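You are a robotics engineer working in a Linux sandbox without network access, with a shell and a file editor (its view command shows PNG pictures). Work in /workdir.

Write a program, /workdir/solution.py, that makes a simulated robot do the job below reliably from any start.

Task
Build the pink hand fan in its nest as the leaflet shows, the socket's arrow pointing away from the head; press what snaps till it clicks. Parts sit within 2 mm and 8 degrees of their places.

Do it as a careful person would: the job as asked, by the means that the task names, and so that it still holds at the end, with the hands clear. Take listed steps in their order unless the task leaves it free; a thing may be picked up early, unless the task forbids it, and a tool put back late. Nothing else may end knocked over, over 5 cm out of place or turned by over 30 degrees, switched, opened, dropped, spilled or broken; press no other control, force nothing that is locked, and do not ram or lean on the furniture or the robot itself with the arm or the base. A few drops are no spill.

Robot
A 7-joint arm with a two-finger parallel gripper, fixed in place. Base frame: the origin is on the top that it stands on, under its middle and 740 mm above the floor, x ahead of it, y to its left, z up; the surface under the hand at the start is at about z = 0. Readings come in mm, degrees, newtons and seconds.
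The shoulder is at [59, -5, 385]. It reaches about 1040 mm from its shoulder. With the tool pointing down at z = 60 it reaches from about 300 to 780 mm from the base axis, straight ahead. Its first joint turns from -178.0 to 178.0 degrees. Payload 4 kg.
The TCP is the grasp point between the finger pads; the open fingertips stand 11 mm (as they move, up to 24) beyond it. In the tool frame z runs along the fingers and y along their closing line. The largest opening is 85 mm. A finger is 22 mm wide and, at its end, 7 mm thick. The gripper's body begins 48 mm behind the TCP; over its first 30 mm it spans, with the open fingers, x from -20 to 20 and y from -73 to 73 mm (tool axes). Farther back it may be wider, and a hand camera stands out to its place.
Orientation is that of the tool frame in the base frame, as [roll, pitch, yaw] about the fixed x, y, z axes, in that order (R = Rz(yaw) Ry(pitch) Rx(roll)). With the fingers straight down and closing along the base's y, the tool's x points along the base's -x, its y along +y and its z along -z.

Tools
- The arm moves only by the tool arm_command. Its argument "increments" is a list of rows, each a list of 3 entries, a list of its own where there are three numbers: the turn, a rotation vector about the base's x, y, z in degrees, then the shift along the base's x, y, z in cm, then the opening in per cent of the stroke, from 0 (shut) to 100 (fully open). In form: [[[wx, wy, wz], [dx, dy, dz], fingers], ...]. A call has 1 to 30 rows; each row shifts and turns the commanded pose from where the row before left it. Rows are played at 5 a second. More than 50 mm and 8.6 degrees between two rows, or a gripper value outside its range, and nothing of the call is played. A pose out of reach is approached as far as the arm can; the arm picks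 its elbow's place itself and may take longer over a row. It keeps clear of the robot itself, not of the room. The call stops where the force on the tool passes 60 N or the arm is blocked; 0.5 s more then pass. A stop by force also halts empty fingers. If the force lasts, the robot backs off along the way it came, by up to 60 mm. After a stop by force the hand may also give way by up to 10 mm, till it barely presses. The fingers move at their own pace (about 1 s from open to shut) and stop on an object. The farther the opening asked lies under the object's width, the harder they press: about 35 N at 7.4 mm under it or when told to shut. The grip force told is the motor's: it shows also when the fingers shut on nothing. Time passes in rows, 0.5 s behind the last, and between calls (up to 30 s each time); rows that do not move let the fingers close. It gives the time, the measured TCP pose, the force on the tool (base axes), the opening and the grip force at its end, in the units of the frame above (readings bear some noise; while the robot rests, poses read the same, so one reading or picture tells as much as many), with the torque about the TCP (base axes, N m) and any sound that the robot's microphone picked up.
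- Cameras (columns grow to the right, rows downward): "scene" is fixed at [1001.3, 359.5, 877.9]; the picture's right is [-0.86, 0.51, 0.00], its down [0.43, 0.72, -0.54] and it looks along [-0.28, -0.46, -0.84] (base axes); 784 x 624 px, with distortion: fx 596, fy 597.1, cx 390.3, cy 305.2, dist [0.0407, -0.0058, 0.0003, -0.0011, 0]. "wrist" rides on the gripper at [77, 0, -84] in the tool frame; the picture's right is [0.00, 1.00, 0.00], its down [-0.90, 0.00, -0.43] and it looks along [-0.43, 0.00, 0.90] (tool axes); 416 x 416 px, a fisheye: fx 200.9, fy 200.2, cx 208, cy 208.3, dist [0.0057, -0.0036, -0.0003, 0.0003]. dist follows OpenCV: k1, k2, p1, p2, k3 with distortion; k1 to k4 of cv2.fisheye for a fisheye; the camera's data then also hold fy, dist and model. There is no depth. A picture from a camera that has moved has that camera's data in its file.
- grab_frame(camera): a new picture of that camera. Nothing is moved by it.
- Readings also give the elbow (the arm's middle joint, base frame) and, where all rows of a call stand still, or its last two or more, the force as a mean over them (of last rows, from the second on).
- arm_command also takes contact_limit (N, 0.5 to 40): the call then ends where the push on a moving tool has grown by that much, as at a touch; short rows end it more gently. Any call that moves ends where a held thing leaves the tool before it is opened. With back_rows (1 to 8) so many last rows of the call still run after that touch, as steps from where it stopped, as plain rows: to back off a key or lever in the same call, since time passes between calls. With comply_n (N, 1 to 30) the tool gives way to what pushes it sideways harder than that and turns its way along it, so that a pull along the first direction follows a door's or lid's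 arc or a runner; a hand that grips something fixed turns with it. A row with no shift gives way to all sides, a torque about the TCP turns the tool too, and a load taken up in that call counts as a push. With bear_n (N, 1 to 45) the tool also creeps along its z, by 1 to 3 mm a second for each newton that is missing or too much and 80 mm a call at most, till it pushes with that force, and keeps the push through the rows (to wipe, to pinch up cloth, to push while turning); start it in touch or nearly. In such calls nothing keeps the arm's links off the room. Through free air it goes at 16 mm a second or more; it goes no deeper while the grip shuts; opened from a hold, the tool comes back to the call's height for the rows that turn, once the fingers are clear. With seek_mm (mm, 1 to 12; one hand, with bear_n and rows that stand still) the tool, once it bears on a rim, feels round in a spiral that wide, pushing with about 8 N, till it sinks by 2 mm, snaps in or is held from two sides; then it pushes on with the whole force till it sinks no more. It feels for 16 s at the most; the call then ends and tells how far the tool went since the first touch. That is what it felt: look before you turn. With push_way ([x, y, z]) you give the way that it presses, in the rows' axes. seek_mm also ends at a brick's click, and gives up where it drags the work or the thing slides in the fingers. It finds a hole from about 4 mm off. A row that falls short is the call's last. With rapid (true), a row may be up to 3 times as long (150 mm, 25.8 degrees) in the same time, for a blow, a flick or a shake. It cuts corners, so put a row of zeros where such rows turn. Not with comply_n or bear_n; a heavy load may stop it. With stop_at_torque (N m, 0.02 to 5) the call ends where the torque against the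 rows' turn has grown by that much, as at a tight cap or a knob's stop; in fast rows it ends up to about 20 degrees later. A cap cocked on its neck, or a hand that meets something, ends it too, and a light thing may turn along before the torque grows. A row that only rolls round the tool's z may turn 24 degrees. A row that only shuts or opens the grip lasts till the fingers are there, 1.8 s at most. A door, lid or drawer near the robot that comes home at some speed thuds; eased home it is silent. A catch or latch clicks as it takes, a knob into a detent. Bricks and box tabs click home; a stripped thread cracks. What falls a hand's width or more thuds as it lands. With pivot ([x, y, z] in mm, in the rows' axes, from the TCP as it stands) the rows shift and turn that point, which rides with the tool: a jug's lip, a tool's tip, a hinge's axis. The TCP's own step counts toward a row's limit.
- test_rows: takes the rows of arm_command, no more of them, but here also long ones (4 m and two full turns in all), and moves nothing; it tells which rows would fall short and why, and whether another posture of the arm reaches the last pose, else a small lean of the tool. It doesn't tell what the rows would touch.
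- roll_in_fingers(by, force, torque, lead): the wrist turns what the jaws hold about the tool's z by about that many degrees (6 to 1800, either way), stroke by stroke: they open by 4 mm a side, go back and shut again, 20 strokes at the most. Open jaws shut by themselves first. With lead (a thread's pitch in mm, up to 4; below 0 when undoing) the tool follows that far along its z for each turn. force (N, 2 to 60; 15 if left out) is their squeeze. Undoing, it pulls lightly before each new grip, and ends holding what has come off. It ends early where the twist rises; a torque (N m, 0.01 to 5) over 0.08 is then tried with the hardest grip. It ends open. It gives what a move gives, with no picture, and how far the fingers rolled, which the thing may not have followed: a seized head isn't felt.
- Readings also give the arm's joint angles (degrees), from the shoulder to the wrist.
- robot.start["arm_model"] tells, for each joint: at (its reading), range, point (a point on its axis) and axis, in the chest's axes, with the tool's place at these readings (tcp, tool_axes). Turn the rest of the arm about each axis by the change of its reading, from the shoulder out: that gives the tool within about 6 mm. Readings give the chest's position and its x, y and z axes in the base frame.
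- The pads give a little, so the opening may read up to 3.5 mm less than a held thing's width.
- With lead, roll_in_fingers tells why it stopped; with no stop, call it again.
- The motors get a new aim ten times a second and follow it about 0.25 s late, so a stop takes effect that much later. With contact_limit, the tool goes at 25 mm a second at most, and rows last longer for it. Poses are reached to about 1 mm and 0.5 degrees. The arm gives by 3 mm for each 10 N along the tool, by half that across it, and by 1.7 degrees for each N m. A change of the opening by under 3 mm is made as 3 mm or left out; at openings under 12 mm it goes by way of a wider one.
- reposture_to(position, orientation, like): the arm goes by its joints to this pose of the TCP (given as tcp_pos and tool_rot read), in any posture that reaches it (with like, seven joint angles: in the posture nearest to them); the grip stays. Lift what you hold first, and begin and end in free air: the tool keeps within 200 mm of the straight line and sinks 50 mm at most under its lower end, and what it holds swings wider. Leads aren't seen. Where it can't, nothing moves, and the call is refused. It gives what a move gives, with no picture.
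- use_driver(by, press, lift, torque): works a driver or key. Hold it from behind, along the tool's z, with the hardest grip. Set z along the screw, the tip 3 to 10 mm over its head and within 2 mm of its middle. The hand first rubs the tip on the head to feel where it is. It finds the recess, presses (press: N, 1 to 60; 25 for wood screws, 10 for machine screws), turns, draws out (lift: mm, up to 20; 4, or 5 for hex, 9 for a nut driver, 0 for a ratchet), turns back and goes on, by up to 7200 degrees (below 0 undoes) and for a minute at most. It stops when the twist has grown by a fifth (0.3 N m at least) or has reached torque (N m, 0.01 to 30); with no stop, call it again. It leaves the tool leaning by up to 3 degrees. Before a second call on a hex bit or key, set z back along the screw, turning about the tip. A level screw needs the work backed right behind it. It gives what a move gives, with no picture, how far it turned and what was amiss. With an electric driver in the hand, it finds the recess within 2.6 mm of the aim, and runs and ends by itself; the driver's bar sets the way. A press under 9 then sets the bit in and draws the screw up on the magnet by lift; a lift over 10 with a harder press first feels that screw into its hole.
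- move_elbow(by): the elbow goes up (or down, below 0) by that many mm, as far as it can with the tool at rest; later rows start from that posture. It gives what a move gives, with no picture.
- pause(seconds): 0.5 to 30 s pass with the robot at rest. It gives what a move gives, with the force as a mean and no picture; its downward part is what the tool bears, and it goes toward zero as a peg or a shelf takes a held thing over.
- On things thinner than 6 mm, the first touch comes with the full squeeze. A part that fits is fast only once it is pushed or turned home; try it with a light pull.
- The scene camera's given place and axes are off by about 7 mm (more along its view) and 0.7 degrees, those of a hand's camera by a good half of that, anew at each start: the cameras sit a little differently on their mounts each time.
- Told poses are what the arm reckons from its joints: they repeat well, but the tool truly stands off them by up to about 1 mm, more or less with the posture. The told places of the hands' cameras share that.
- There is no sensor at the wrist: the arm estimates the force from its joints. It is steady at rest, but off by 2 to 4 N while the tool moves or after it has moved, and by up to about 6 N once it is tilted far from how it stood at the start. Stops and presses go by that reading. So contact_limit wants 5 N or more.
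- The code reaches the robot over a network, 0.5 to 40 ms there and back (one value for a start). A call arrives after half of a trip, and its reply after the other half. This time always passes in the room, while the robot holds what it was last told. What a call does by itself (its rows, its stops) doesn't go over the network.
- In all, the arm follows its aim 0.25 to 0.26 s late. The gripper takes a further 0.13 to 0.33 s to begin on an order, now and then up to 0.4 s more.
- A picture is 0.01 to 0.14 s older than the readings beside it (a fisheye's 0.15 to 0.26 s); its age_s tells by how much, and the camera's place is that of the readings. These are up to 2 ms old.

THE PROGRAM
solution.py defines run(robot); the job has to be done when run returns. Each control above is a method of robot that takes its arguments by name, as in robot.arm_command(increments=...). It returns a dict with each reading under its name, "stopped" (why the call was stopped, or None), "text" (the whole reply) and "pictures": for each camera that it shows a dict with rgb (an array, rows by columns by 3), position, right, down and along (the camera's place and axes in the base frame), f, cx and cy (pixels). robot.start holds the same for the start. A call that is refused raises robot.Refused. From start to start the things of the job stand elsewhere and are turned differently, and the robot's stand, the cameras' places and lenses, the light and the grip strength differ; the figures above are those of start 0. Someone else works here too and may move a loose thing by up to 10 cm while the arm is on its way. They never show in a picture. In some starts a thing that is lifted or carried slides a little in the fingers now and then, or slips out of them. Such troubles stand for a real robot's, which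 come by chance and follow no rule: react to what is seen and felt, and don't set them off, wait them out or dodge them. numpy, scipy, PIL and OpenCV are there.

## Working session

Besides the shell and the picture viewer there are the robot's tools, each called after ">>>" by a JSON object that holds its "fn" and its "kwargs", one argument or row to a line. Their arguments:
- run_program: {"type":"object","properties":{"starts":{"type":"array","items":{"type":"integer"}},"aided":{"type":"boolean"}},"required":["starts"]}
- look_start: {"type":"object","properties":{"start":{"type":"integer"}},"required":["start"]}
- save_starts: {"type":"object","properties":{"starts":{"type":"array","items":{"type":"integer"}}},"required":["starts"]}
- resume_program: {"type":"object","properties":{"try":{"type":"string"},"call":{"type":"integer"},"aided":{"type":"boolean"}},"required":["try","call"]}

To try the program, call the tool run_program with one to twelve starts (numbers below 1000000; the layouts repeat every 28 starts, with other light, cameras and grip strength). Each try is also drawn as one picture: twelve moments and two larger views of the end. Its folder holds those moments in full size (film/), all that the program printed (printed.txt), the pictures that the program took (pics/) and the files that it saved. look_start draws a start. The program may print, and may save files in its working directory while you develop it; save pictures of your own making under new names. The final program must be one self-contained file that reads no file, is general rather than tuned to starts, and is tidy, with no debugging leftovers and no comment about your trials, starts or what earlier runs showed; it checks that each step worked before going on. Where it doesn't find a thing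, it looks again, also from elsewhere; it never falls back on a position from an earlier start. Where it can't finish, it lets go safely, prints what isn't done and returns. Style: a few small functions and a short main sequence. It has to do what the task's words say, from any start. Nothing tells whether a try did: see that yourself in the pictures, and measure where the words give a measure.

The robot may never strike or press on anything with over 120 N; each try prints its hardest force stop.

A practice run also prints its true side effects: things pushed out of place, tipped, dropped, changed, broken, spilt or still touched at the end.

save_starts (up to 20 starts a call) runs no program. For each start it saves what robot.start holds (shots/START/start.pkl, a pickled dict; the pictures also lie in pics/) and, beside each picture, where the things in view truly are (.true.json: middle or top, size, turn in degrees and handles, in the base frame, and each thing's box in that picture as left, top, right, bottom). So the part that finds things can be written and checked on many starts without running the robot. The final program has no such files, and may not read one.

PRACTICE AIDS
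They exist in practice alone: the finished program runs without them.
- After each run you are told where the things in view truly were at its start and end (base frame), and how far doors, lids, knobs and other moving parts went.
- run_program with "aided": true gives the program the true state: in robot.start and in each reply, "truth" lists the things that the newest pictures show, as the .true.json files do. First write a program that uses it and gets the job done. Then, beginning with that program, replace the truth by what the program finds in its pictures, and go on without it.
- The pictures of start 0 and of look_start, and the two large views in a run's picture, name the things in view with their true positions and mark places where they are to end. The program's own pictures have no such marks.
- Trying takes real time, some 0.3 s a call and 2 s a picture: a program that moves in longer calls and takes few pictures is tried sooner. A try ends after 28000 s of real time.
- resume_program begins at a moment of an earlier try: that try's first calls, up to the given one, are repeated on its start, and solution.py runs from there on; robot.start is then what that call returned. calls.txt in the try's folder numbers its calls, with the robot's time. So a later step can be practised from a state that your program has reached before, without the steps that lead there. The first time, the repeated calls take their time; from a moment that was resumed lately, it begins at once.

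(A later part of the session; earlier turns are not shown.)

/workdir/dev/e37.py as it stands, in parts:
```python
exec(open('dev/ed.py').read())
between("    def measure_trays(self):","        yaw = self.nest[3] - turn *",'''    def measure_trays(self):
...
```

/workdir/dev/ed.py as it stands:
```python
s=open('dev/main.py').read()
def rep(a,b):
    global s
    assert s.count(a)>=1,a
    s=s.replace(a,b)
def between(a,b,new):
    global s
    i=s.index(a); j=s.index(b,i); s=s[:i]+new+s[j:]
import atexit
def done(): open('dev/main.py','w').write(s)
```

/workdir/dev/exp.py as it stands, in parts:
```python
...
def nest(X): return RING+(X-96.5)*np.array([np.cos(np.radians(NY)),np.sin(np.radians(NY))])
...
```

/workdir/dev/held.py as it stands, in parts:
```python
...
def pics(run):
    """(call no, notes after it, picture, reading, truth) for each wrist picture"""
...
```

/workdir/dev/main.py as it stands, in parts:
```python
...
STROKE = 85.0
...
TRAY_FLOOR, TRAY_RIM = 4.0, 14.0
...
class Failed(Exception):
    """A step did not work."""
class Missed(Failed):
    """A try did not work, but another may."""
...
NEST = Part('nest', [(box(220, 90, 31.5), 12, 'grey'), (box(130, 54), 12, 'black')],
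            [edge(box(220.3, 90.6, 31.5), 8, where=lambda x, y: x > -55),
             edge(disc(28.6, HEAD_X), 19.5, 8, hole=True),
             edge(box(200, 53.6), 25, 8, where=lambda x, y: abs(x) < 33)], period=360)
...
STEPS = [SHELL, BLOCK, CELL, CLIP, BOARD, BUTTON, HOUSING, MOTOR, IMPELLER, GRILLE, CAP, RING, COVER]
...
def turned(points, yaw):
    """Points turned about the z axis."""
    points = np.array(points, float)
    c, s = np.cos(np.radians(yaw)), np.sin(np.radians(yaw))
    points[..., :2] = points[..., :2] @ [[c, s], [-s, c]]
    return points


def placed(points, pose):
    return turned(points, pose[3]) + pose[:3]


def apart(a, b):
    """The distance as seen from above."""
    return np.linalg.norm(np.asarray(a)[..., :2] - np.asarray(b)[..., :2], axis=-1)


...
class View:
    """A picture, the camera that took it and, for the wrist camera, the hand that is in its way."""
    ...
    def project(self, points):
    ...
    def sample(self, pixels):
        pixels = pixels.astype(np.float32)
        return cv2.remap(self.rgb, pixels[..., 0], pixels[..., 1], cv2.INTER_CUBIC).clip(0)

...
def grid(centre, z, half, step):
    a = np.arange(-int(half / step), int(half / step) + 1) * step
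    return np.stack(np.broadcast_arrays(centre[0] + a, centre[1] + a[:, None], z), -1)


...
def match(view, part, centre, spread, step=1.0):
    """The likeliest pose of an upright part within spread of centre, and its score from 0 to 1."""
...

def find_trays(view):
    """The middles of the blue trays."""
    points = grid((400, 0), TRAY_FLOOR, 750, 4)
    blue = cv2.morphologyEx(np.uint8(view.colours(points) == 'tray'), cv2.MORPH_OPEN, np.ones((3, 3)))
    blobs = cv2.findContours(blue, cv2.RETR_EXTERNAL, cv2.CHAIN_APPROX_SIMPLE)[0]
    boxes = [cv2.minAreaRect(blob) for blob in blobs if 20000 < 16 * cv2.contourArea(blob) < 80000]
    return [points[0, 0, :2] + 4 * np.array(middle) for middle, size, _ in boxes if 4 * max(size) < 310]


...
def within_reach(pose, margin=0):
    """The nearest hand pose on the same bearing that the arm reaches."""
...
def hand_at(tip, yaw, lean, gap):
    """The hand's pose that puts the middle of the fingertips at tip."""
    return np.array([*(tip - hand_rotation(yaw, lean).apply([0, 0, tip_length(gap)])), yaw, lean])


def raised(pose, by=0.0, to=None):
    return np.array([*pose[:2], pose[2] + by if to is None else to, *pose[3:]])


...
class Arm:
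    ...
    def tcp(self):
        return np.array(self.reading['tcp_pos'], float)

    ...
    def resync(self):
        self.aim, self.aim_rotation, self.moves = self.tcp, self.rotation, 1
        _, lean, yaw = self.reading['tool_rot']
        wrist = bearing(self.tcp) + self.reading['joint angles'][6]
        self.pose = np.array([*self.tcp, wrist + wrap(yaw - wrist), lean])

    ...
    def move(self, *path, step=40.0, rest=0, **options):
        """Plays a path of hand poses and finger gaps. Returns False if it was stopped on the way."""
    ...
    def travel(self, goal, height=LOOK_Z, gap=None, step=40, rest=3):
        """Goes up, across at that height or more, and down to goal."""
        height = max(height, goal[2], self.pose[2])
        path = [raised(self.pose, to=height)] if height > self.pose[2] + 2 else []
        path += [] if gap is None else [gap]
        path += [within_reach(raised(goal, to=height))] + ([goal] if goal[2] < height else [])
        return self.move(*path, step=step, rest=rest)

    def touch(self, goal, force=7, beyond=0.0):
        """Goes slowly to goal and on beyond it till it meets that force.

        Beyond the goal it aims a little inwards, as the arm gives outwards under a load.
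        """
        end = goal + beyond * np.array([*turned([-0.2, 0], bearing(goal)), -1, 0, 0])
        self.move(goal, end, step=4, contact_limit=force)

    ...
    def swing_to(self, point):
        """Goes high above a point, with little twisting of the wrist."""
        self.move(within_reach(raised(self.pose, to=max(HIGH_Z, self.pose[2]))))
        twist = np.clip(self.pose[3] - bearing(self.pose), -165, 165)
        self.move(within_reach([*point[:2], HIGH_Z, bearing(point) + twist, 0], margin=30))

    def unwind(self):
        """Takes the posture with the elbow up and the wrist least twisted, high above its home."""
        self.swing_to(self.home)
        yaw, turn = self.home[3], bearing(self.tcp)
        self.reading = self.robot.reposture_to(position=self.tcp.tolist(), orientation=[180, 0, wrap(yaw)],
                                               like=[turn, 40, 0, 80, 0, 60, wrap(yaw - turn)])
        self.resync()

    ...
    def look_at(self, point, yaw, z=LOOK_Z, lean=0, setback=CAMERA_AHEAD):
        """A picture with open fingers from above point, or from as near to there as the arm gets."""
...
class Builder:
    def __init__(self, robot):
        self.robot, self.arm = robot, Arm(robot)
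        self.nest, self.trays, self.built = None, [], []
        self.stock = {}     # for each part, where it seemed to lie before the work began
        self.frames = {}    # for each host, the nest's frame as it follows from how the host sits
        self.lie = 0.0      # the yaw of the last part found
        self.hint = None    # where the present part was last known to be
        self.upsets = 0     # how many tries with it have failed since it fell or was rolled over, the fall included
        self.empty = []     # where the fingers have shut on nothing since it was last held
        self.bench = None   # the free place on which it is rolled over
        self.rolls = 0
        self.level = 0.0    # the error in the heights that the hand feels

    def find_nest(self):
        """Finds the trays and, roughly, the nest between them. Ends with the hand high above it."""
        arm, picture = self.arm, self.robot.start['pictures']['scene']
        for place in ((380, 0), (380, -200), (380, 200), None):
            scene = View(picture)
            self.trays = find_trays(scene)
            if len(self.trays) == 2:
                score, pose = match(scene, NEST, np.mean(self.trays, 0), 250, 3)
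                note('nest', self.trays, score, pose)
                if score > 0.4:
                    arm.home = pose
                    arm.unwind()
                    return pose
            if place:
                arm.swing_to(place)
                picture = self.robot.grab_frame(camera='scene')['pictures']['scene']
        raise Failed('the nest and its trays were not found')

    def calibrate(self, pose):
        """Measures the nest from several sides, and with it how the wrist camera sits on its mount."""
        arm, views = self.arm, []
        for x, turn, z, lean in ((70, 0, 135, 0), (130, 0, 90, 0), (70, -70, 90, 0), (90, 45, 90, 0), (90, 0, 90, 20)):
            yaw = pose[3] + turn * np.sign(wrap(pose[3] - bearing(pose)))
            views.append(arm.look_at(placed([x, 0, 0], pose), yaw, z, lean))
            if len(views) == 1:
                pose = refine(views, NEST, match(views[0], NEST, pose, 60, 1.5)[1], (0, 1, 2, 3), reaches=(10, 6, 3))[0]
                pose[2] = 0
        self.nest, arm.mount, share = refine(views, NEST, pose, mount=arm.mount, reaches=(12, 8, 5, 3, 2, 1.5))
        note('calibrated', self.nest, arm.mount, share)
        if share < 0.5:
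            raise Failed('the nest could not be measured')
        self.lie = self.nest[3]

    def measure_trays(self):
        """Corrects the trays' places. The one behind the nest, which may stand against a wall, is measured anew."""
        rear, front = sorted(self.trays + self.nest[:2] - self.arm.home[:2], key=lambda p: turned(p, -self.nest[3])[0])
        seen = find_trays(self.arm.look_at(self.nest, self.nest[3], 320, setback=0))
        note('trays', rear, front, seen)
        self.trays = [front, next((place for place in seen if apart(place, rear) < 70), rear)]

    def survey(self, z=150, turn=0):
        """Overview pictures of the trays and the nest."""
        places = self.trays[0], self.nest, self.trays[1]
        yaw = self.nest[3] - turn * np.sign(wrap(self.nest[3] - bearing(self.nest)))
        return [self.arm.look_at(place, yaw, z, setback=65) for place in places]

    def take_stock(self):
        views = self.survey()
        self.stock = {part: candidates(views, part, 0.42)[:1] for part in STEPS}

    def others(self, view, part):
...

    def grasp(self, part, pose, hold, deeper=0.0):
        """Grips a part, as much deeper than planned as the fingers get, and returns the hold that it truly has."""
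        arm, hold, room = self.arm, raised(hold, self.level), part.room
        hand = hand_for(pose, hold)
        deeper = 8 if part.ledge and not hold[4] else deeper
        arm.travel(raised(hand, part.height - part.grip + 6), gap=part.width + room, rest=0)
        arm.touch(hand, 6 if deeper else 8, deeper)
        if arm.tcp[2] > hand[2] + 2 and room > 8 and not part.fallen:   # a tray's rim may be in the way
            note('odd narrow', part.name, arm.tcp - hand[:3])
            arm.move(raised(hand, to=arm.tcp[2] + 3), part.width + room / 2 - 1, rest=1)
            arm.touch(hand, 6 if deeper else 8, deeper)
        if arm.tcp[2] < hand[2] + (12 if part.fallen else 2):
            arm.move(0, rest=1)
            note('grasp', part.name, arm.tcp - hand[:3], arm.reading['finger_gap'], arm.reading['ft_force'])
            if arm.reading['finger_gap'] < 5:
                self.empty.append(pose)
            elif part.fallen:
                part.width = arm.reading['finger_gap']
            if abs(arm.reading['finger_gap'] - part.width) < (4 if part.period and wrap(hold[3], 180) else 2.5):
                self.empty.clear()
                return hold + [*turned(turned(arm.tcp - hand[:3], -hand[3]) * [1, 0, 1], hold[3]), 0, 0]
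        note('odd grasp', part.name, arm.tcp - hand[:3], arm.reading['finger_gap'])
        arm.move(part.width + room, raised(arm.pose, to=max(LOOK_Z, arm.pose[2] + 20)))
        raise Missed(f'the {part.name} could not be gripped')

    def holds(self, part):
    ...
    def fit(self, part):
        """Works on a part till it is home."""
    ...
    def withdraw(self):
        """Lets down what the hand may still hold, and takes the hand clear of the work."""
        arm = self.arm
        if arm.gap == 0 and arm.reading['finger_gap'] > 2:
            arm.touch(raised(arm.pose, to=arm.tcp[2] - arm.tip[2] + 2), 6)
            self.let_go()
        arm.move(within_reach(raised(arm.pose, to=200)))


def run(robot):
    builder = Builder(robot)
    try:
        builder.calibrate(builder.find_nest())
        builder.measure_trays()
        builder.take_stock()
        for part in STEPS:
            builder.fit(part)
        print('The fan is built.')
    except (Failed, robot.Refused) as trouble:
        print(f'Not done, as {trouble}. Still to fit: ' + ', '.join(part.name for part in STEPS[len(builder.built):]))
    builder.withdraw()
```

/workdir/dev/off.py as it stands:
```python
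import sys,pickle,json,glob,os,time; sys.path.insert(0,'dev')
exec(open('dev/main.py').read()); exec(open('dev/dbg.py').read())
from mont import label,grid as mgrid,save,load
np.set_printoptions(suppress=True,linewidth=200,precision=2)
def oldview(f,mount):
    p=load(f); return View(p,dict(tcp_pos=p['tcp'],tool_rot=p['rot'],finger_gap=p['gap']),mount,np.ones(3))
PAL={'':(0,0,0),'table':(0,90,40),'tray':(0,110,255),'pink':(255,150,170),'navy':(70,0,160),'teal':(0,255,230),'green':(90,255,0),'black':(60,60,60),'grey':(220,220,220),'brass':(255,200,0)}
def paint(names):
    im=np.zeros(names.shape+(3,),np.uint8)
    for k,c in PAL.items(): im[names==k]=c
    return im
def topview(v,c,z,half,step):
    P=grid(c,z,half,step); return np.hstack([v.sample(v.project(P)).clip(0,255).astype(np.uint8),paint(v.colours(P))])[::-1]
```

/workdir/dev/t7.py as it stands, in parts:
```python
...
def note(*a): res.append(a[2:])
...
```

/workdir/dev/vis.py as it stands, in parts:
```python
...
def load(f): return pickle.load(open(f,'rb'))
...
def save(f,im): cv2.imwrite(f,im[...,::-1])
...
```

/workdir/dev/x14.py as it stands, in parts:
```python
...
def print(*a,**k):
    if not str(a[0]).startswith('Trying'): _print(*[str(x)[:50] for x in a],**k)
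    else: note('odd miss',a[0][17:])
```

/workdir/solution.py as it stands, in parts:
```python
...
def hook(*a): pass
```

```bash
cd /workdir && grep -n "^def " dev/held.py; cat > dev/t19.py <<'EOF'
exec(open('dev/ds.py').read())
import json,time
from PIL import Image
from multiprocessing import Pool
def pic(f):
    j=json.load(open(f[:-4]+'.json')); j=j.get('camera',j) if isinstance(j.get('camera'),dict) else j
    j['rgb']=np.array(Image.open(f).convert('RGB')); j.setdefault('model','pinhole'); return j
F={}
for f in sorted(glob.glob('runs/*/pics/000_scene.png'))+sorted(glob.glob('shots/*/pics/000_scene.png')):
    k=re.search(r'(?:start|shots/)(\d+)',f).group(1); F.setdefault(int(k),f)
def one(k):
    cv2.setNumThreads(1)
    v=View(pic(F[k])); T=find_trays(v); t=time.process_time()
    s,p=match(v,NEST,np.array([400,0]),600,4); t=time.process_time()-t
    real=v.colours
    def col(points): return np.where(apart(points,p)<110,'table',real(points))
    v.colours=col
    s2,p2=match(v,NEST,np.array([400,0]),600,4)
    return k,len(T),round(float(s),2),np.round(p).astype(int).tolist(),round(float(s2),2),[np.round(turned(t-p[:2],-p[3])).astype(int).tolist() for t in T],round(t,1)
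if __name__=='__main__':
    R=Pool(8).map(one,sorted(F))
    print(len(R),'lowest true',sorted(r[2] for r in R)[:12],'highest false',sorted(r[4] for r in R)[-8:])
    for r in R:
        if r[1]!=2 or r[2]<.5 or r[4]>.3: print(r)
    A=np.array([t for r in R if r[1]==2 for t in r[5]]); 
    for m in (A[:,0]<0,A[:,0]>0): print(A[m].min(0),A[m].max(0))
EOF
sed -i '1s/^/import re\n/' dev/t19.py; python3 dev/t19.py
```

```text
3:def pics(run):
18:def view(o,gains=None):
21:def tagged(P,tag): return [o for o in P if any(n[0]==tag for n in o['notes'])]
178 lowest true [0.25, 0.41, 0.44, 0.48, 0.49, 0.5, 0.5, 0.51, 0.52, 0.52, 0.52, 0.52] highest false [0.2, 0.21, 0.21, 0.22, 0.23, 0.24, 0.27, 0.28]
(1, 0, 0.48, [632, -44, 0, 90], 0.12, [], 0.4)
(4, 2, 0.25, [268, 124, 0, 0], 0.19, [[470, -339], [-47, -412]], 0.4)
(54, 2, 0.49, [664, -100, 0, 90], 0.09, [[271, -13], [-254, 64]], 0.3)
(65, 2, 0.41, [484, 404, 0, 132], 0.09, [[270, -39], [-247, 24]], 0.4)
(146, 3, 0.74, [668, -12, 0, 90], 0.14, [[290, 14], [18, 946], [-244, 52]], 0.4)
(172, 1, 0.44, [524, -228, 0, 180], 0.28, [[-218, -35]], 0.4)
(191, 3, 0.64, [664, -12, 0, 90], 0.13, [[302, -31], [238, 932], [-244, 51]], 0.3)
[-270 -412] [-47  77]
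[ 261 -339] [470  89]
```

```bash
cd /workdir && cat > dev/e38.py <<'EOF'
exec(open('dev/ed.py').read())
between("    def find_nest(self):","    def calibrate(self, pose):",'''    def find_nest(self):
        """Finds the nest roughly, with the arm elsewhere if need be. Ends with the hand high above it."""
        arm, picture = self.arm, self.robot.start['pictures']['scene']
        for place in ((380, 0), (380, -200), (380, 200), None):
            score, pose = match(View(picture), NEST, np.array([400, 0]), 600, 3)
            note('nest', score, pose)
            if score > 0.4:
                arm.home = pose
                arm.unwind()
                return pose
            if place:
                arm.swing_to(place)
                picture = self.robot.grab_frame(camera='scene')['pictures']['scene']
        raise Failed('the nest was not found')

''')
between("    def measure_trays(self):","    def survey(self",'''    def find_tray(self, side):
        """The middle of the tray ahead of the nest (side 1) or behind it (side -1)."""
        for x, z in ((75, 320), (20, 370), (60, 250)):
            view = self.arm.look_at(placed([x + 75 * side, 0, 0], self.nest), self.nest[3], z, setback=0)
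            for place in blue_patches(view):
                if apart(place, placed([260 * side, 0, 0], self.nest)) < 200:
                    note('tray', turned(place - self.nest[:2], -self.nest[3]))
                    return place
        raise Failed('a tray was not found')

''')
rep('''def find_trays(view):
    """The middles of the blue trays."""''','''def blue_patches(view):
    """The middles of the patches with the colour and the size of a tray."""''')
rep("""        builder.measure_trays()
""","")
rep("""    def take_stock(self):
        views = self.survey()
""","""    def take_stock(self):
        self.rear_tray, self.front_tray = self.find_tray(-1), self.find_tray(1)
        views = self.survey()
""")
rep("""        places = self.trays[0], self.nest, self.trays[1]
""","")
rep("setback=65) for place in places]","setback=65) for place in (self.front_tray, self.nest, self.rear_tray)]")
rep("self.trays[1]","self.rear_tray")
rep("self.nest, self.trays, self.built = None, [], []","self.nest, self.rear_tray, self.front_tray, self.built = None, None, None, []")
rep("arm.move(within_reach(raised(arm.pose, to=200)))","arm.move(within_reach(raised(arm.pose, to=max(200, arm.pose[2]))))")
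done()
EOF
python3 dev/e38.py; grep -n "trays" dev/main.py; sed -n '/fit front grille/,$p' runs/074_start197/log.txt | cut -c1-170 | head -70
```

```text
851:        """Overview pictures of the trays and the nest."""
876:    def strays(self, view, part, centre, spread):
922:        """How far the hand may stand behind a pose. It stays over the trays, as a wall may stand beyond them."""
949:                found = self.strays(view, part, guess, 45 if found else 75) + found
950:                note('odd strays', part.name, *[np.r_[p, 2 * s.patches[0][0].max(0)] for s, p in found])
969:                yield from ((pose, need) for _, pose in self.strays(view, part, view.origin, spread + 20)[:2])
 191 fit front grille 0.84 [541.0 249.0 4.00 65.93]
 194 grasp front grille [0.45 0.03 0.15] 23.60 [0.80 -0.40 1.90]
 196 STOP stopped in row 3: the held thing left the tool; the commanded pose is now the measured one
 196 carried front grille stopped in row 3: the held thing left the tool; the commanded pose is now the measured one 0.00
 200 odd nest front grille 8
 202 fit front grille 0.00 [526.3 226.0 0.00 0.00]
 202 odd strays front grille [515.6 237.5 4.00 20.93 52.55 52.55]
 204 fit front grille 0.72 [510.0 232.9 4.00 65.93]
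 206 odd narrow front grille [1.20 0.20 3.15]
 208 odd grasp front grille [-0.20 -0.30 3.65] 28.80
 213 odd nest front grille 11
 215 fit front grille 0.70 [510.2 233.1 4.00 65.93]
 215 odd strays front grille [517.4 235.9 4.00 20.93 52.69 52.33] [510.2 233.1 4.00 65.93 52.00 52.00]
 217 free place [70.23 121.9 0.00] 73.10 59.04
 220 grasp front grille [-0.01 6.88 11.66] 0.00 [-2.30 6.10 11.40]
 220 odd grasp front grille [-0.01 6.88 11.66] 0.00
 225 odd nest front grille 26
 227 fit front grille 0.63 [522.1 210.0 4.00 270.1]
 227 odd strays front grille [522.1 210.0 4.00 270.1 52.00 52.00]
 229 fit front grille 0.72 [522.1 210.5 4.00 270.1]
 229 odd strays front grille [529.0 213.3 4.00 202.6 53.00 52.31] [522.1 210.5 4.00 270.1 52.00 52.00]
 233 grasp front grille [2.82 1.66 9.96] 0.00 [0.50 0.10 7.80]
 233 odd grasp front grille [2.82 1.66 9.96] 0.00
 238 odd nest front grille 5
 240 fit front grille 0.66 [527.3 201.0 4.00 270.1]
 240 odd strays front grille [534.2 204.8 4.00 210.1 52.97 52.61] [527.3 201.0 4.00 270.1 52.00 52.00]
 243 grasp front grille [-0.75 7.72 11.71] 0.00 [-3.70 6.60 13.10]
 243 odd grasp front grille [-0.75 7.72 11.71] 0.00
 249 odd nest front grille 5
 251 fit front grille 0.65 [543.3 181.8 4.00 270.1]
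 251 odd strays front grille [550.1 185.4 4.00 210.1 52.47 52.39] [543.3 181.8 4.00 270.1 52.00 52.00]
 253 fit front grille 0.68 [542.8 182.5 4.00 270.1]
 253 odd strays front grille [549.5 186.4 4.00 210.1 52.25 52.33] [542.8 182.5 4.00 270.1 52.00 52.00]
 256 grasp front grille [0.48 5.80 10.86] 0.00 [-3.00 5.10 11.10]
 256 odd grasp front grille [0.48 5.80 10.86] 0.00
 262 odd nest front grille 5
 264 fit front grille 0.64 [559.0 161.5 4.00 270.1]
 264 odd strays front grille [565.9 165.0 4.00 210.1 52.61 52.70] [559.0 161.5 4.00 270.1 52.00 52.00]
 266 fit front grille 0.66 [558.5 162.0 4.00 270.1]
 266 odd strays front grille [565.1 165.9 4.00 210.1 52.47 52.33] [558.5 162.0 4.00 270.1 52.00 52.00]
 269 grasp front grille [0.15 5.46 11.66] 0.00 [-3.00 4.30 11.80]
 269 odd grasp front grille [0.15 5.46 11.66] 0.00
 275 odd nest front grille 5
 277 fit front grille 0.63 [576.8 140.5 4.00 270.1]
 277 odd strays front grille [583.2 145.0 4.00 217.6 52.98 52.68] [576.8 140.5 4.00 270.1 52.00 52.00]
 279 fit front grille 0.70 [576.4 141.5 4.00 270.1]
 279 odd strays front grille [582.5 146.3 4.00 217.6 52.37 52.19] [576.4 141.5 4.00 270.1 52.00 52.00]
 282 grasp front grille [1.15 1.24 6.84] 0.00 [-0.50 1.30 4.90]
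 282 odd grasp front grille [1.15 1.24 6.84] 0.00
 288 odd nest front grille 5
 290 fit front grille 0.62 [599.2 121.1 4.00 270.1]
 290 odd strays front grille [604.4 126.2 4.00 225.1 53.04 52.34] [599.2 121.1 4.00 270.1 52.00 52.00]
 292 fit front grille 0.68 [598.5 122.0 4.00 270.1]
 292 odd strays front grille [598.0 121.2 4.00 270.1 52.02 53.00] [598.5 122.0 4.00 270.1 52.00 52.00]
 295 grasp front grille [0.15 0.42 11.78] 0.00 [-7.40 0.20 13.50]
 295 odd grasp front grille [0.15 0.42 11.78] 0.00
 300 odd nest front grille 5
 302 fit front grille 0.66 [631.3 124.1 4.00 270.1]
 302 odd strays front grille [636.1 129.9 4.00 232.6 53.78 52.43] [631.3 124.1 4.00 270.1 52.00 52.00]
 304 fit front grille 0.67 [630.1 124.2 4.00 270.1]
 304 odd strays front grille [630.1 123.9 4.00 270.1 52.02 52.02] [630.1 124.2 4.00 270.1 52.00 52.00]
 307 grasp front grille [-0.31 0.98 11.51] 0.00 [-5.80 -0.90 11.40]
 307 odd grasp front grille [-0.31 0.98 11.51] 0.00
 312 odd nest front grille 5 [159.8 -33.01]
 312 odd lies [167.1 -44.97 0.00 120.0] [72.63 66.81] 1.50
 316 grasp front grille [5.41 -2.01 19.36] 22.80 [-1.40 -2.50 22.50]
 317 STOP stopped in row 5: the held thing left the tool; the commanded pose is now the measured one
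 317 carried front grille stopped in row 5: the held thing left the tool; the commanded pose is now the measured one 0.00
 322 odd nest front grille 5 [156.6 -36.57]
 322 odd lies [165.7 -45.72 0.00 120.0] [72.77 67.03] 1.50
```

View /workdir/runs/074_start197/film.png

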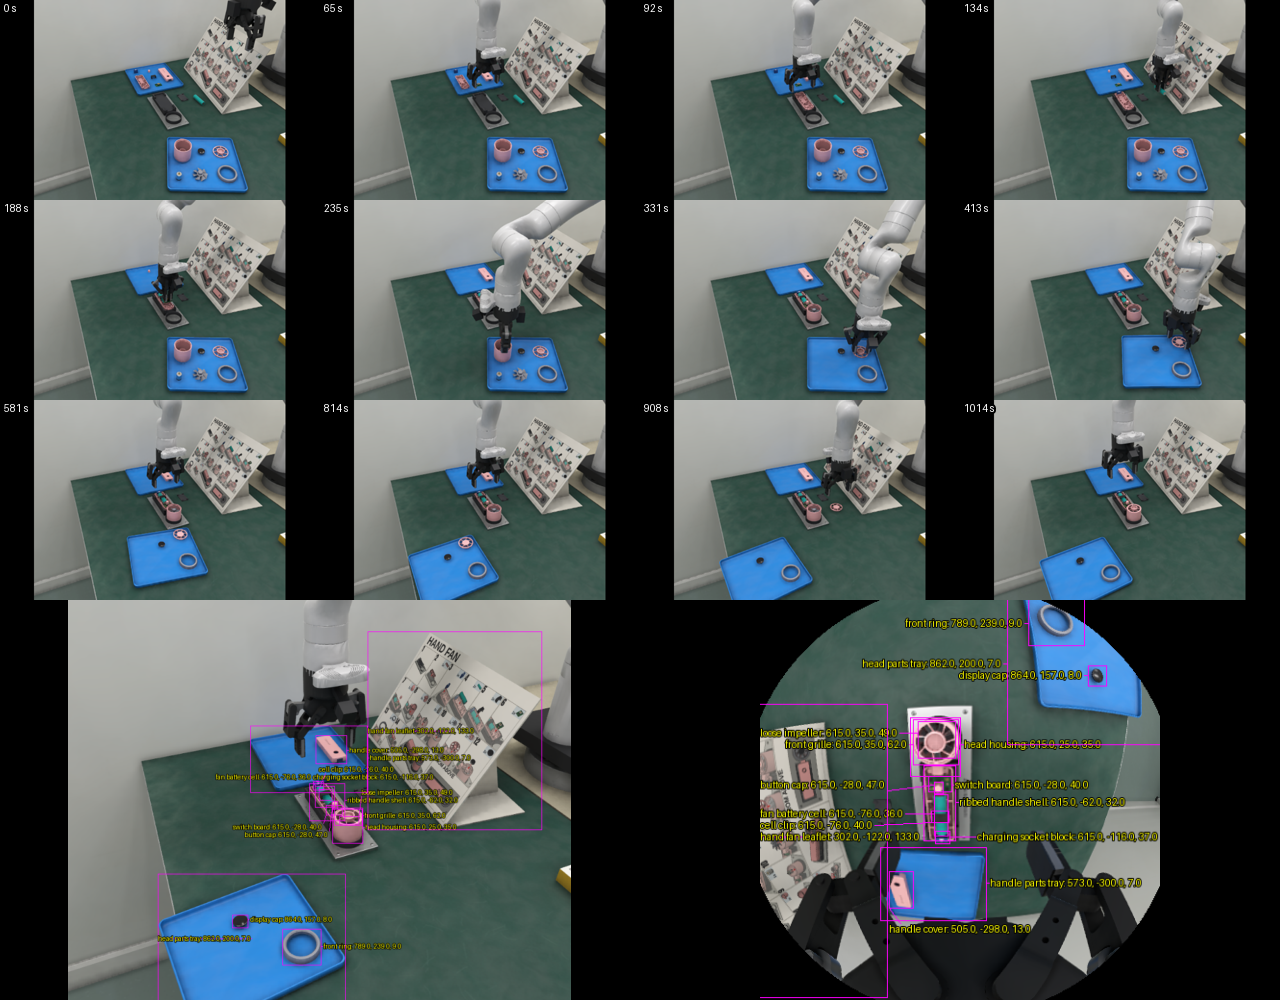

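```bash
cd /workdir && python3 - <<'EOF'
import glob,re,collections
C=collections.Counter(); seen=set(); N=0
for f in sorted(glob.glob('runs/0[4567]*/log.txt')):
    d=f[:-8]; k=int(d.split('start')[1])
    src=open(d+'/solution.py').read()
    if '_DROP' in src or '_NEST' in src or 'x14' in src or k in seen: continue
    L=open(f).read().split('\n')
    if len(L)<60 or 'def hook(*a): pass' not in src or src.count('def hook')>1: continue
    seen.add(k); N+=1
    for i,l in enumerate(L):
        if 'STOP' in l and 'left the tool' in l:
            nxt=L[i+1].split(' stopped')[0].strip(); 
            C[' '.join(nxt.split()[2:4])]+=1
            print(d[5:],nxt,re.search(r'row \d+',l).group(0), '|', open(d+'/printed.txt').read().strip().split('\n')[-1][:20])
print(N,C)
EOF
```

```text
043_start46 68 carried battery cell row 4 | The fan is built.
043_start65 212 check handle shell [-0.14 -0.09 0.00 0.28] 0.99 row 1 | The fan is built.
043_start69 202 carried front ring row 5 | The fan is built.
044_start11 118 HEARD : thud row 3 |  front ring ([172.0,
044_start16 118 carried switch board row 6 |  switch board ([-70.
044_start16 133 carried switch board row 4 |  switch board ([-70.
044_start2 269 carried switch board row 3 |  button cap ([-120.0
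045_start22 154 carried head housing row 11 |  front ring ([233.0,
045_start22 183 carried head housing row 4 |  front ring ([233.0,
045_start3 310 grasp front ring [7.80 0.23 8.14] 0.00 [-1.30 -0.10 2.00] row 2 |  front ring ([237.0,
050_start76 186 carried display cap row 5 | The fan is built.
051_start83 55 carried battery cell row 4 | The fan is built.
051_start83 182 carried front ring row 8 | The fan is built.
054_start138 183 carried front grille row 5 | The fan is built.
054_start138 202 carried front grille row 4 | The fan is built.
054_start142 161 carried front grille row 10 | Not done, as the fro
054_start142 172 carried front grille row 4 | Not done, as the fro
057_start148 200 grasp button cap [3.51 -0.37 9.33] 0.00 [0.50 1.40 2.50] row 2 | Not done, as the but
057_start155 197 carried button cap row 15 | The fan is built.
057_start157 450 carried display cap row 4 | The fan is built.
059_start147 71 odd dropped battery cell 5.83 row 6 | The fan is built.
059_start147 83 carried battery cell row 7 | The fan is built.
065_start162 226 carried front ring row 9 | The fan is built.
065_start162 243 grasp front ring [8.07 -3.57 7.64] 0.00 [-1.70 0.00 -2.30] row 2 | The fan is built.
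065_start167 69 carried battery cell row 4 | Not done, as the fro
065_start167 238 carried front ring row 6 | Not done, as the fro
072_start185 239 carried front grille row 10 | The fan is built.
072_start188 103 carried switch board row 11 | The fan is built.
072_start189 200 carried front grille row 5 | The fan is built.
074_start192 215 carried front grille row 5 | The fan is built.
074_start192 266 carried front grille row 5 | The fan is built.
074_start197 196 carried front grille row 3 | Not done, as the dis
074_start197 317 carried front grille row 5 | Not done, as the dis
135 Counter({'front grille': 10, 'front ring': 6, 'battery cell': 4, 'switch board': 4, 'head housing': 2, 'display cap': 2, 'button cap': 2, 'handle shell': 1, ': thud': 1, 'dropped battery': 1})
```

```bash
cd /workdir && ls runs/074_start197/pics | sed -n '1,400p' | grep png | tr '\n' ' ' | cut -c1-900; cat dev/held.py | head -24; cat > dev/t20.py <<'EOF'
exec(open('dev/ds.py').read())
P=pics('runs/074_start197'); g=view(P[0]).gains
ims=[]
for o in P:
    n=[n for n in o['notes'] if n[0]=='fit' and n[1]=='front grille']
    if n and len(ims)<6:
        v=view(o,g); c=n[0][3][:2]
        pts=grid(c,8,65,0.33); ims.append(v.sample(v.project(pts)).clip(0,255).astype(np.uint8)[::-1])
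from PIL import Image
Image.fromarray(np.vstack([np.hstack(ims[:3]),np.hstack(ims[3:6])])).save('v/t20.png')
EOF
python3 dev/t20.py
```

```text
000_scene.png 000_wrist.png 006_wrist.png 009_wrist.png 011_wrist.png 014_wrist.png 016_wrist.png 019_wrist.png 021_wrist.png 024_wrist.png 026_wrist.png 029_wrist.png 031_wrist.png 033_wrist.png 038_wrist.png 052_wrist.png 054_wrist.png 056_wrist.png 059_wrist.png 076_wrist.png 078_wrist.png 081_wrist.png 085_wrist.png 099_wrist.png 101_wrist.png 103_wrist.png 116_wrist.png 118_wrist.png 121_wrist.png 137_wrist.png 139_wrist.png 141_wrist.png 154_wrist.png 156_wrist.png 158_wrist.png 180_wrist.png 182_wrist.png 184_wrist.png 186_wrist.png 202_wrist.png 204_wrist.png 206_wrist.png 218_wrist.png 220_wrist.png 222_wrist.png 230_wrist.png 232_wrist.png 234_wrist.png 236_wrist.png 244_wrist.png 246_wrist.png 248_wrist.png 251_wrist.png 257_wrist.png 260_wrist.png 262_wrist.png 264_wrist.png 272_wrist.png 274_wrist.png 276_wrist.png 284_wrist.png 286_wrist.png 289_wrist.png 291_wrist.png 298_
exec(open('dev/off.py').read())
from PIL import Image
def pics(run):
    """(call no, notes after it, picture, reading, truth) for each wrist picture"""
    L=load(f'{run}/log.pkl'); out=[]; last=None; mount=np.zeros(6)
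    files=sorted(glob.glob(f'{run}/pics/*_wrist.png')); files=[f for f in files if not f.endswith('000_wrist.png')]; k=0
    for l in L:
        if l[0]=='note':
            if l[2][0]=='calibrated': mount=l[2][2]
            if out and out[-1]['n']==l[1]: out[-1]['notes'].append(l[2])
        elif l[0]=='grab_frame':
            if l[2]['camera']!='wrist': continue
            f=files[k]; k+=1; j=json.load(open(f[:-4]+'.json'))
            out.append(dict(n=l[1],notes=[],file=f,cam=j,reading=last,truth=l[3].get('truth')))
        else: last=l[3]
    for o in out: o['mount']=mount
    return out
def view(o,gains=None):
    p=dict(o['cam']); p['rgb']=np.array(Image.open(o['file']).convert('RGB')); p['position']=np.array(p['position'])
    return View(p,o['reading'],o['mount'],gains)
def tagged(P,tag): return [o for o in P if any(n[0]==tag for n in o['notes'])]
if __name__=='__main__':
    P=pics(sys.argv[1]); print(P[0]['cam'].keys(),len(P))
    ims=[]
```

View /workdir/v/t20.png

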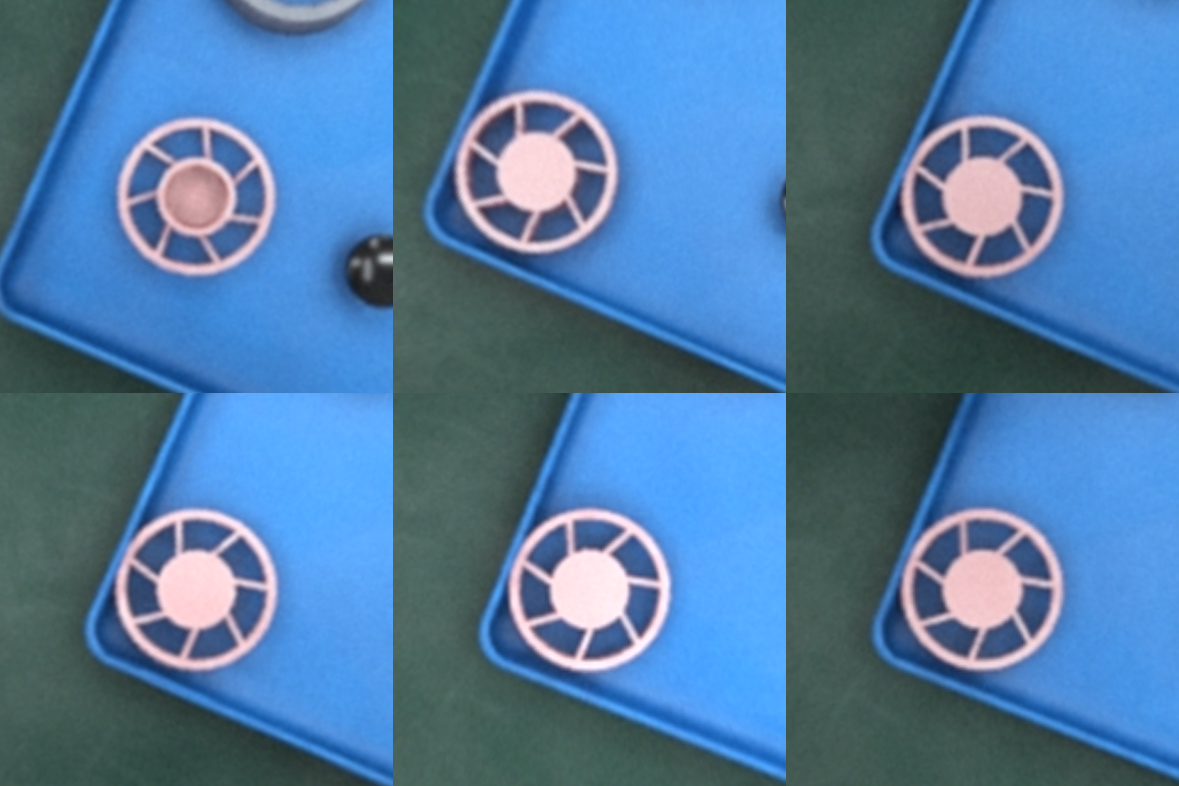

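```bash
cd /workdir && cat > dev/e39.py <<'EOF'
exec(open('dev/ed.py').read())
rep('''    def grasp(self, part, pose, hold, deeper=0.0):
''','''    def tray_at(self, pose):
        """The middle of the tray in which a part lies, or None."""
        middle = min((self.front_tray, self.rear_tray), key=partial(apart, pose))
        return middle if pose[2] == TRAY_FLOOR and apart(pose, middle) < 160 else None

    def pull_in(self, part, pose, middle):
        """Slides a part from a tray's rim towards its middle, with the shut fingertips on it or in its hole."""
        arm, way = self.arm, np.array([*(middle - pose[:2]), 0]) / apart(middle, pose)
        hand = hand_at(pose[:3] + max(14 - part.width / 2, 0) * way, *arm.pose[3:], 0)
        arm.travel(raised(hand, part.height + 6), gap=0)
        arm.touch(raised(hand, 2), 5)
        if arm.tcp[2] > hand[2] + 4:
            arm.move(arm.pose + [*(35 * way), 0, 0], step=4, bear_n=5, push_way=[0, 0, -1])
            arm.resync()
        else:
            arm.move(arm.pose + [*(45 * way), 0, 0], step=4, contact_limit=6)
        note('odd pulled', part.name, arm.tcp - hand[:3])
        arm.move(raised(arm.pose, 30), step=15)
        self.hint = pose + [*(30 * way), 0]

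    def grasp(self, part, pose, hold, deeper=0.0):
''')
rep("""        if arm.tcp[2] < hand[2] + (12 if part.fallen else 2):
            arm.move(0, rest=1)
""","""        tray = self.tray_at(pose)
        blocked = arm.tcp[2] > hand[2] + (2 if not part.fallen else 12 if tray is None else 5)
        if not blocked:
            arm.move(0, rest=1)
""")
rep("""        raise Missed(f'the {part.name} could not be gripped')
""","""        if blocked and self.upsets and tray is not None and apart(pose, tray) > 60 and pose[2] + part.grip < TRAY_RIM:
            self.pull_in(part, pose, tray)
        raise Missed(f'the {part.name} could not be gripped')
""")
done()
EOF
python3 dev/e39.py; cat dev/x14.py; grep -n "calibrated\| nest \[\|check" runs/074_start197/log.txt | head; grep trays runs/074_start197/log.txt
```

```text
_carry=Builder.carry; _DONE=set(); _RNG=[]
_NAMES={SHELL:'ribbed handle shell',BLOCK:'charging socket block',CELL:'fan battery cell',CLIP:'cell clip',BOARD:'switch board',BUTTON:'button cap',HOUSING:'head housing',MOTOR:'small motor',IMPELLER:'loose impeller',GRILLE:'front grille',CAP:'display cap',RING:'front ring',COVER:'handle cover'}
def _truth(b,name):
    for l in b.robot.log[::-1]:
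        if l[0]!='note':
            t=l[3].get('truth') or []; t=t['things'] if isinstance(t,dict) else t
            for x in t:
                if x['name']==name: return np.r_[np.round(turned(np.array(x['centre'])-b.nest[:3],-b.nest[3])),x['tilt']]
def carry(b,part,hold,place):
    """lets go of each listed part once, moving, on the last stretch before its seat"""
    if not _RNG: _RNG.append(np.random.default_rng(int(abs(b.robot.start['tcp_pos'][0])*10)+_SEED))
    rng=_RNG[0]; arm=b.arm
    if part in _PARTS and part not in _DONE and apart(place,b.seat(part))<1 and rng.random()<_SHARE:
        _DONE.add(part)
        hand=hand_for(place,hold); top=max(b.clearance(part,arm.tip,hand)+hold[2],arm.pose[2]+15)
        arm.move(raised(arm.pose,12),raised(arm.pose,to=top),step=15)
        u=(hand-arm.pose)[:2]; u/=np.linalg.norm(u); d=rng.uniform(*_RANGE)
        p=raised(hand,to=top); p[:2]-=u*(d+28); q=p.copy(); q[:2]+=u*50
        arm.move(within_reach(p),step=25); arm.move(part.width+8,within_reach(q),step=12,rest=6); arm.gap=0
        note('odd dropped',part.name,d)
        b.hint=np.array([*arm.tip,arm.pose[3]-hold[3]])
        raise Lost('x')
    return _carry(b,part,hold,place)
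Builder.carry=carry
_on=Builder.on_nest
def on_nest(b,part,before):
    r=_on(b,part,before); note('odd truth',part.name,_truth(b,_NAMES[part])); return r
Builder.on_nest=on_nest
_print=print
def print(*a,**k):
    if not str(a[0]).startswith('Trying'): _print(*[str(x)[:50] for x in a],**k)
    else: note('odd miss',a[0][17:])
1:   0 nest [606.7 265.1 559.8 -294.3] 0.60 [610.2 -44.58 0.00 90.00]
2:  13 calibrated [614.2 -61.92 0.00 90.11] [0.52 -0.21 -0.10 -1.94 2.19 -1.41] 0.98
31:  42 check handle shell [0.73 -0.43 0.00 0.00] 0.98
66: 152 check head housing [0.50 -0.22 0.00 0.00] 0.91
207: 451 check front grille [0.54 -0.20 0.00 0.00] 1.00
  15 trays [563.7 -311.6] [610.7 247.8] [571.1 -298.7]
 202 odd strays front grille [515.6 237.5 4.00 20.93 52.55 52.55]
 215 odd strays front grille [517.4 235.9 4.00 20.93 52.69 52.33] [510.2 233.1 4.00 65.93 52.00 52.00]
 227 odd strays front grille [522.1 210.0 4.00 270.1 52.00 52.00]
 229 odd strays front grille [529.0 213.3 4.00 202.6 53.00 52.31] [522.1 210.5 4.00 270.1 52.00 52.00]
 240 odd strays front grille [534.2 204.8 4.00 210.1 52.97 52.61] [527.3 201.0 4.00 270.1 52.00 52.00]
 251 odd strays front grille [550.1 185.4 4.00 210.1 52.47 52.39] [543.3 181.8 4.00 270.1 52.00 52.00]
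 253 odd strays front grille [549.5 186.4 4.00 210.1 52.25 52.33] [542.8 182.5 4.00 270.1 52.00 52.00]
 264 odd strays front grille [565.9 165.0 4.00 210.1 52.61 52.70] [559.0 161.5 4.00 270.1 52.00 52.00]
 266 odd strays front grille [565.1 165.9 4.00 210.1 52.47 52.33] [558.5 162.0 4.00 270.1 52.00 52.00]
 277 odd strays front grille [583.2 145.0 4.00 217.6 52.98 52.68] [576.8 140.5 4.00 270.1 52.00 52.00]
 279 odd strays front grille [582.5 146.3 4.00 217.6 52.37 52.19] [576.4 141.5 4.00 270.1 52.00 52.00]
 290 odd strays front grille [604.4 126.2 4.00 225.1 53.04 52.34] [599.2 121.1 4.00 270.1 52.00 52.00]
 292 odd strays front grille [598.0 121.2 4.00 270.1 52.02 53.00] [598.5 122.0 4.00 270.1 52.00 52.00]
 302 odd strays front grille [636.1 129.9 4.00 232.6 53.78 52.43] [631.3 124.1 4.00 270.1 52.00 52.00]
 304 odd strays front grille [630.1 123.9 4.00 270.1 52.02 52.02] [630.1 124.2 4.00 270.1 52.00 52.00]
 342 odd strays front grille [681.4 123.6 4.00 262.6 51.61 52.12] [681.0 123.5 4.00 270.1 52.00 52.00]
 344 odd strays front grille [680.2 123.0 4.00 262.6 51.99 52.21] [680.3 123.0 4.00 270.1 52.00 52.00]
 363 odd strays front grille [704.0 127.0 4.00 232.6 52.99 52.38] [701.6 124.2 4.00 270.1 52.00 52.00]
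 365 odd strays front grille [702.3 127.1 4.00 240.1 53.47 52.23] [700.8 124.3 4.00 270.1 52.00 52.00]
 376 odd strays front grille [736.5 118.7 4.00 232.6 53.22 52.61] [731.5 112.8 4.00 270.1 52.00 52.00]
 378 odd strays front grille [730.5 113.2 4.00 270.1 51.02 52.02] [730.5 112.7 4.00 270.1 52.00 52.00]
 388 odd strays front grille [762.0 115.7 4.00 270.1 51.00 53.01] [761.7 115.9 4.00 270.1 52.00 52.00]
 390 odd strays front grille [760.5 115.2 4.00 270.1 51.01 53.01] [761.0 115.3 4.00 270.1 52.00 52.00]
 400 odd strays front grille [796.8 123.7 4.00 232.6 53.18 52.19] [791.8 117.8 4.00 270.1 52.00 52.00]
 402 odd strays front grille [795.0 124.4 4.00 240.1 53.34 52.47] [791.3 118.0 4.00 270.1 52.00 52.00]
 423 odd strays front grille [492.3 -0.73 0.00 270.1 51.02 52.01] [492.8 -0.94 0.00 270.1 52.00 52.00]
 473 odd strays display cap
 481 odd strays display cap
 483 odd strays display cap
```

```bash
cd /workdir && cat > dev/mkres.py <<'EOF'
"""python3 dev/mkres.py RUN CALL NBUILT [NPARTS] [extra files]: solution.py that goes on from that call"""
import sys,pickle,numpy as np
run,call,nb=sys.argv[1],int(sys.argv[2]),int(sys.argv[3]); npart=int(sys.argv[4]) if len(sys.argv)>4 else 13
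L=[l for l in pickle.load(open(f'runs/{run}/log.pkl','rb')) if l[0]=='note' and l[1]<=call]
c=[l[2] for l in L if l[2][0]=='calibrated'][0]
stock={}
for l in L:
    if l[2][0]=='candidate' and l[1]<30: stock.setdefault(l[2][1],[list(map(float,l[2][3]))])
s=open('dev/main.py').read()+open('dev/dbg.py').read()+''.join(open(f).read() for f in sys.argv[5:])+f'''

def _run(robot):
    b=Builder(robot); b.nest=np.array({list(map(float,c[1]))}); b.arm.mount=np.array({list(map(float,c[2]))}); b.arm.home=b.nest; b.lie=b.nest[3]
    b.built=STEPS[:{nb}]; b.stock={{p:[np.array(x) for x in {stock}.get(p.name,[])] for p in STEPS}}
    b.arm.move(raised(b.arm.pose,to=max(120,b.arm.pose[2])),STROKE)
    b.rear_tray,b.front_tray=b.find_tray(-1),b.find_tray(1)
    try:
        for part in STEPS[{nb}:{nb}+{npart}]: b.fit(part)
        print('done')
    except Failed as t: print('failed',t)
    b.withdraw()
'''
open('solution.py','w').write(s)
EOF
python3 dev/mkres.py 074_start197 196 9 1 && python3 -c "import solution"
```

```text
(no output)
```

>>> {"fn": "resume_program", "kwargs": {
  "try": "074_start197",
  "call": 196,
  "aided": true
}}

```text
start 197: the program ran to its end; ended at 536 s after 111 calls; force stops 0; side effects: none; picture: runs/075_start197/film.png
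truly, at the start (base frame, mm): ribbed handle shell middle [638.0, -277.0, 11.0], turned 88.0 degrees; charging socket block middle [635.0, -387.0, 14.0], turned 88.0 degrees; fan battery cell middle [457.0, -39.0, 9.0], turned 95.0 degrees; switch board middle [572.0, -230.0, 10.0], turned 88.0 degrees; head housing middle [665.0, 207.0, 31.0], turned 66.0 degrees; small motor middle [717.0, 287.0, 19.0], turned 66.0 degrees; front grille middle [541.0, 248.0, 8.0], turned 66.0 degrees; cell clip middle [570.0, -300.0, 11.0], turned 88.0 degrees; button cap middle [568.0, -370.0, 10.0], turned 88.0 degrees; loose impeller middle [652.0, 302.0, 12.0], turned 66.0 degrees; display cap middle [602.0, 223.0, 8.0], turned 66.0 degrees; front ring middle [575.0, 331.0, 9.0], turned 66.0 degrees; handle cover middle [505.0, -298.0, 13.0], turned 88.0 degrees; hand fan leaflet middle [302.0, -122.0, 133.0], turned 84.0 degrees; head parts tray middle [619.0, 263.0, 7.0], turned 66.0 degrees; boxed wrist strap middle [284.0, 296.0, 14.0], turned 90.0 degrees
truly, at the end (base frame, mm): ribbed handle shell middle [615.0, -62.0, 32.0], turned 90.0 degrees; charging socket block middle [615.0, -116.0, 37.0], turned 90.0 degrees; fan battery cell middle [615.0, -76.0, 36.0], turned 90.0 degrees; switch board middle [615.0, -28.0, 40.0], turned 90.0 degrees; head housing middle [615.0, 25.0, 35.0], turned 89.0 degrees; front grille middle [615.0, 35.0, 62.0], turned 105.0 degrees; cell clip middle [615.0, -76.0, 40.0], turned 90.0 degrees; button cap middle [615.0, -28.0, 47.0], turned 90.0 degrees; loose impeller middle [615.0, 35.0, 49.0], turned 90.0 degrees; display cap middle [601.0, 223.0, 8.0], turned 66.0 degrees; front ring middle [574.0, 331.0, 9.0], turned 66.0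 degrees; handle cover middle [505.0, -298.0, 13.0], turned 88.0 degrees; head parts tray middle [618.0, 263.0, 7.0], turned 66.0 degrees; hand fan leaflet middle [302.0, -122.0, 133.0], turned 84.0 degrees; handle parts tray middle [573.0, -300.0, 7.0], turned 88.0 degrees
Trying again, as the front grille could not be gripped.
Trying again, as the front grille could not be gripped.
Trying again, as the front grille could not be gripped.
Trying again, as the front grille could not be gripped.
Trying again, as the front grille could not be gripped.
done
```

```bash
cd /workdir && cut -c1-170 runs/075_start197/log.txt | head -70
```

```text
   3 tray [-237.0 43.85]
   5 tray [331.4 -3.76]
  11 fit front grille 0.69 [509.1 232.3 4.00 90.11]
  13 fit front grille 0.69 [509.8 233.0 4.00 90.11]
  15 odd narrow front grille [0.32 0.48 5.17]
  17 odd grasp front grille [0.52 0.28 3.97] 30.00
  22 odd nest front grille 8
  24 fit front grille 0.76 [509.8 233.0 4.00 90.11]
  26 odd narrow front grille [0.84 -0.41 5.17]
  28 odd grasp front grille [0.74 0.69 3.87] 29.20
  33 odd nest front grille 32
  35 fit front grille 0.80 [509.8 233.5 4.00 90.11]
  37 odd narrow front grille [0.34 -0.03 4.87]
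  39 odd grasp front grille [0.84 0.67 3.87] 29.60
  44 odd nest front grille 5
  46 fit front grille 0.75 [509.6 233.6 4.00 90.11]
  48 odd narrow front grille [0.93 -0.08 4.87]
  50 odd grasp front grille [0.43 0.02 3.97] 29.20
  54 odd pulled front grille [33.62 11.08 7.80]
  59 odd nest front grille 8
  61 fit front grille 0.80 [536.0 241.4 4.00 90.11]
  61 odd strays front grille [536.0 241.6 4.00 90.11 51.02 52.01] [536.0 241.4 4.00 90.11 52.00 52.00]
  63 free place [70.23 121.9 0.00] 73.91 59.84
  66 grasp front grille [-0.93 0.74 -0.86] 50.80 [-0.30 -0.80 1.30]
  68 carried front grille None 50.80
  73 fit front grille 0.59 [492.7 7.32 0.00 270.1]
  75 odd narrow front grille [-0.01 -0.52 3.37]
  77 odd grasp front grille [0.19 -0.62 3.67] 29.20
  82 odd nest front grille 11
  84 fit front grille 0.56 [492.4 7.44 0.00 270.1]
  84 odd strays front grille [492.2 7.33 0.00 270.1 52.01 51.02] [492.4 7.44 0.00 270.1 52.00 52.00]
  88 grasp front grille [-0.19 -0.16 -0.39] 50.80 [-1.60 -0.60 3.70]
  90 carried front grille None 50.80
  96 fit front grille 0.62 [489.8 -11.47 0.00 270.1]
  98 fit front grille 0.63 [489.9 -11.64 0.00 270.1]
 101 grasp front grille [-0.29 -0.26 0.27] 24.80 [-1.20 -0.50 3.60]
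 103 carried front grille None 24.80
 104 touch front grille [0.67 -0.55 0.00]
 109 pressed front grille 0.65
cpu 7
```

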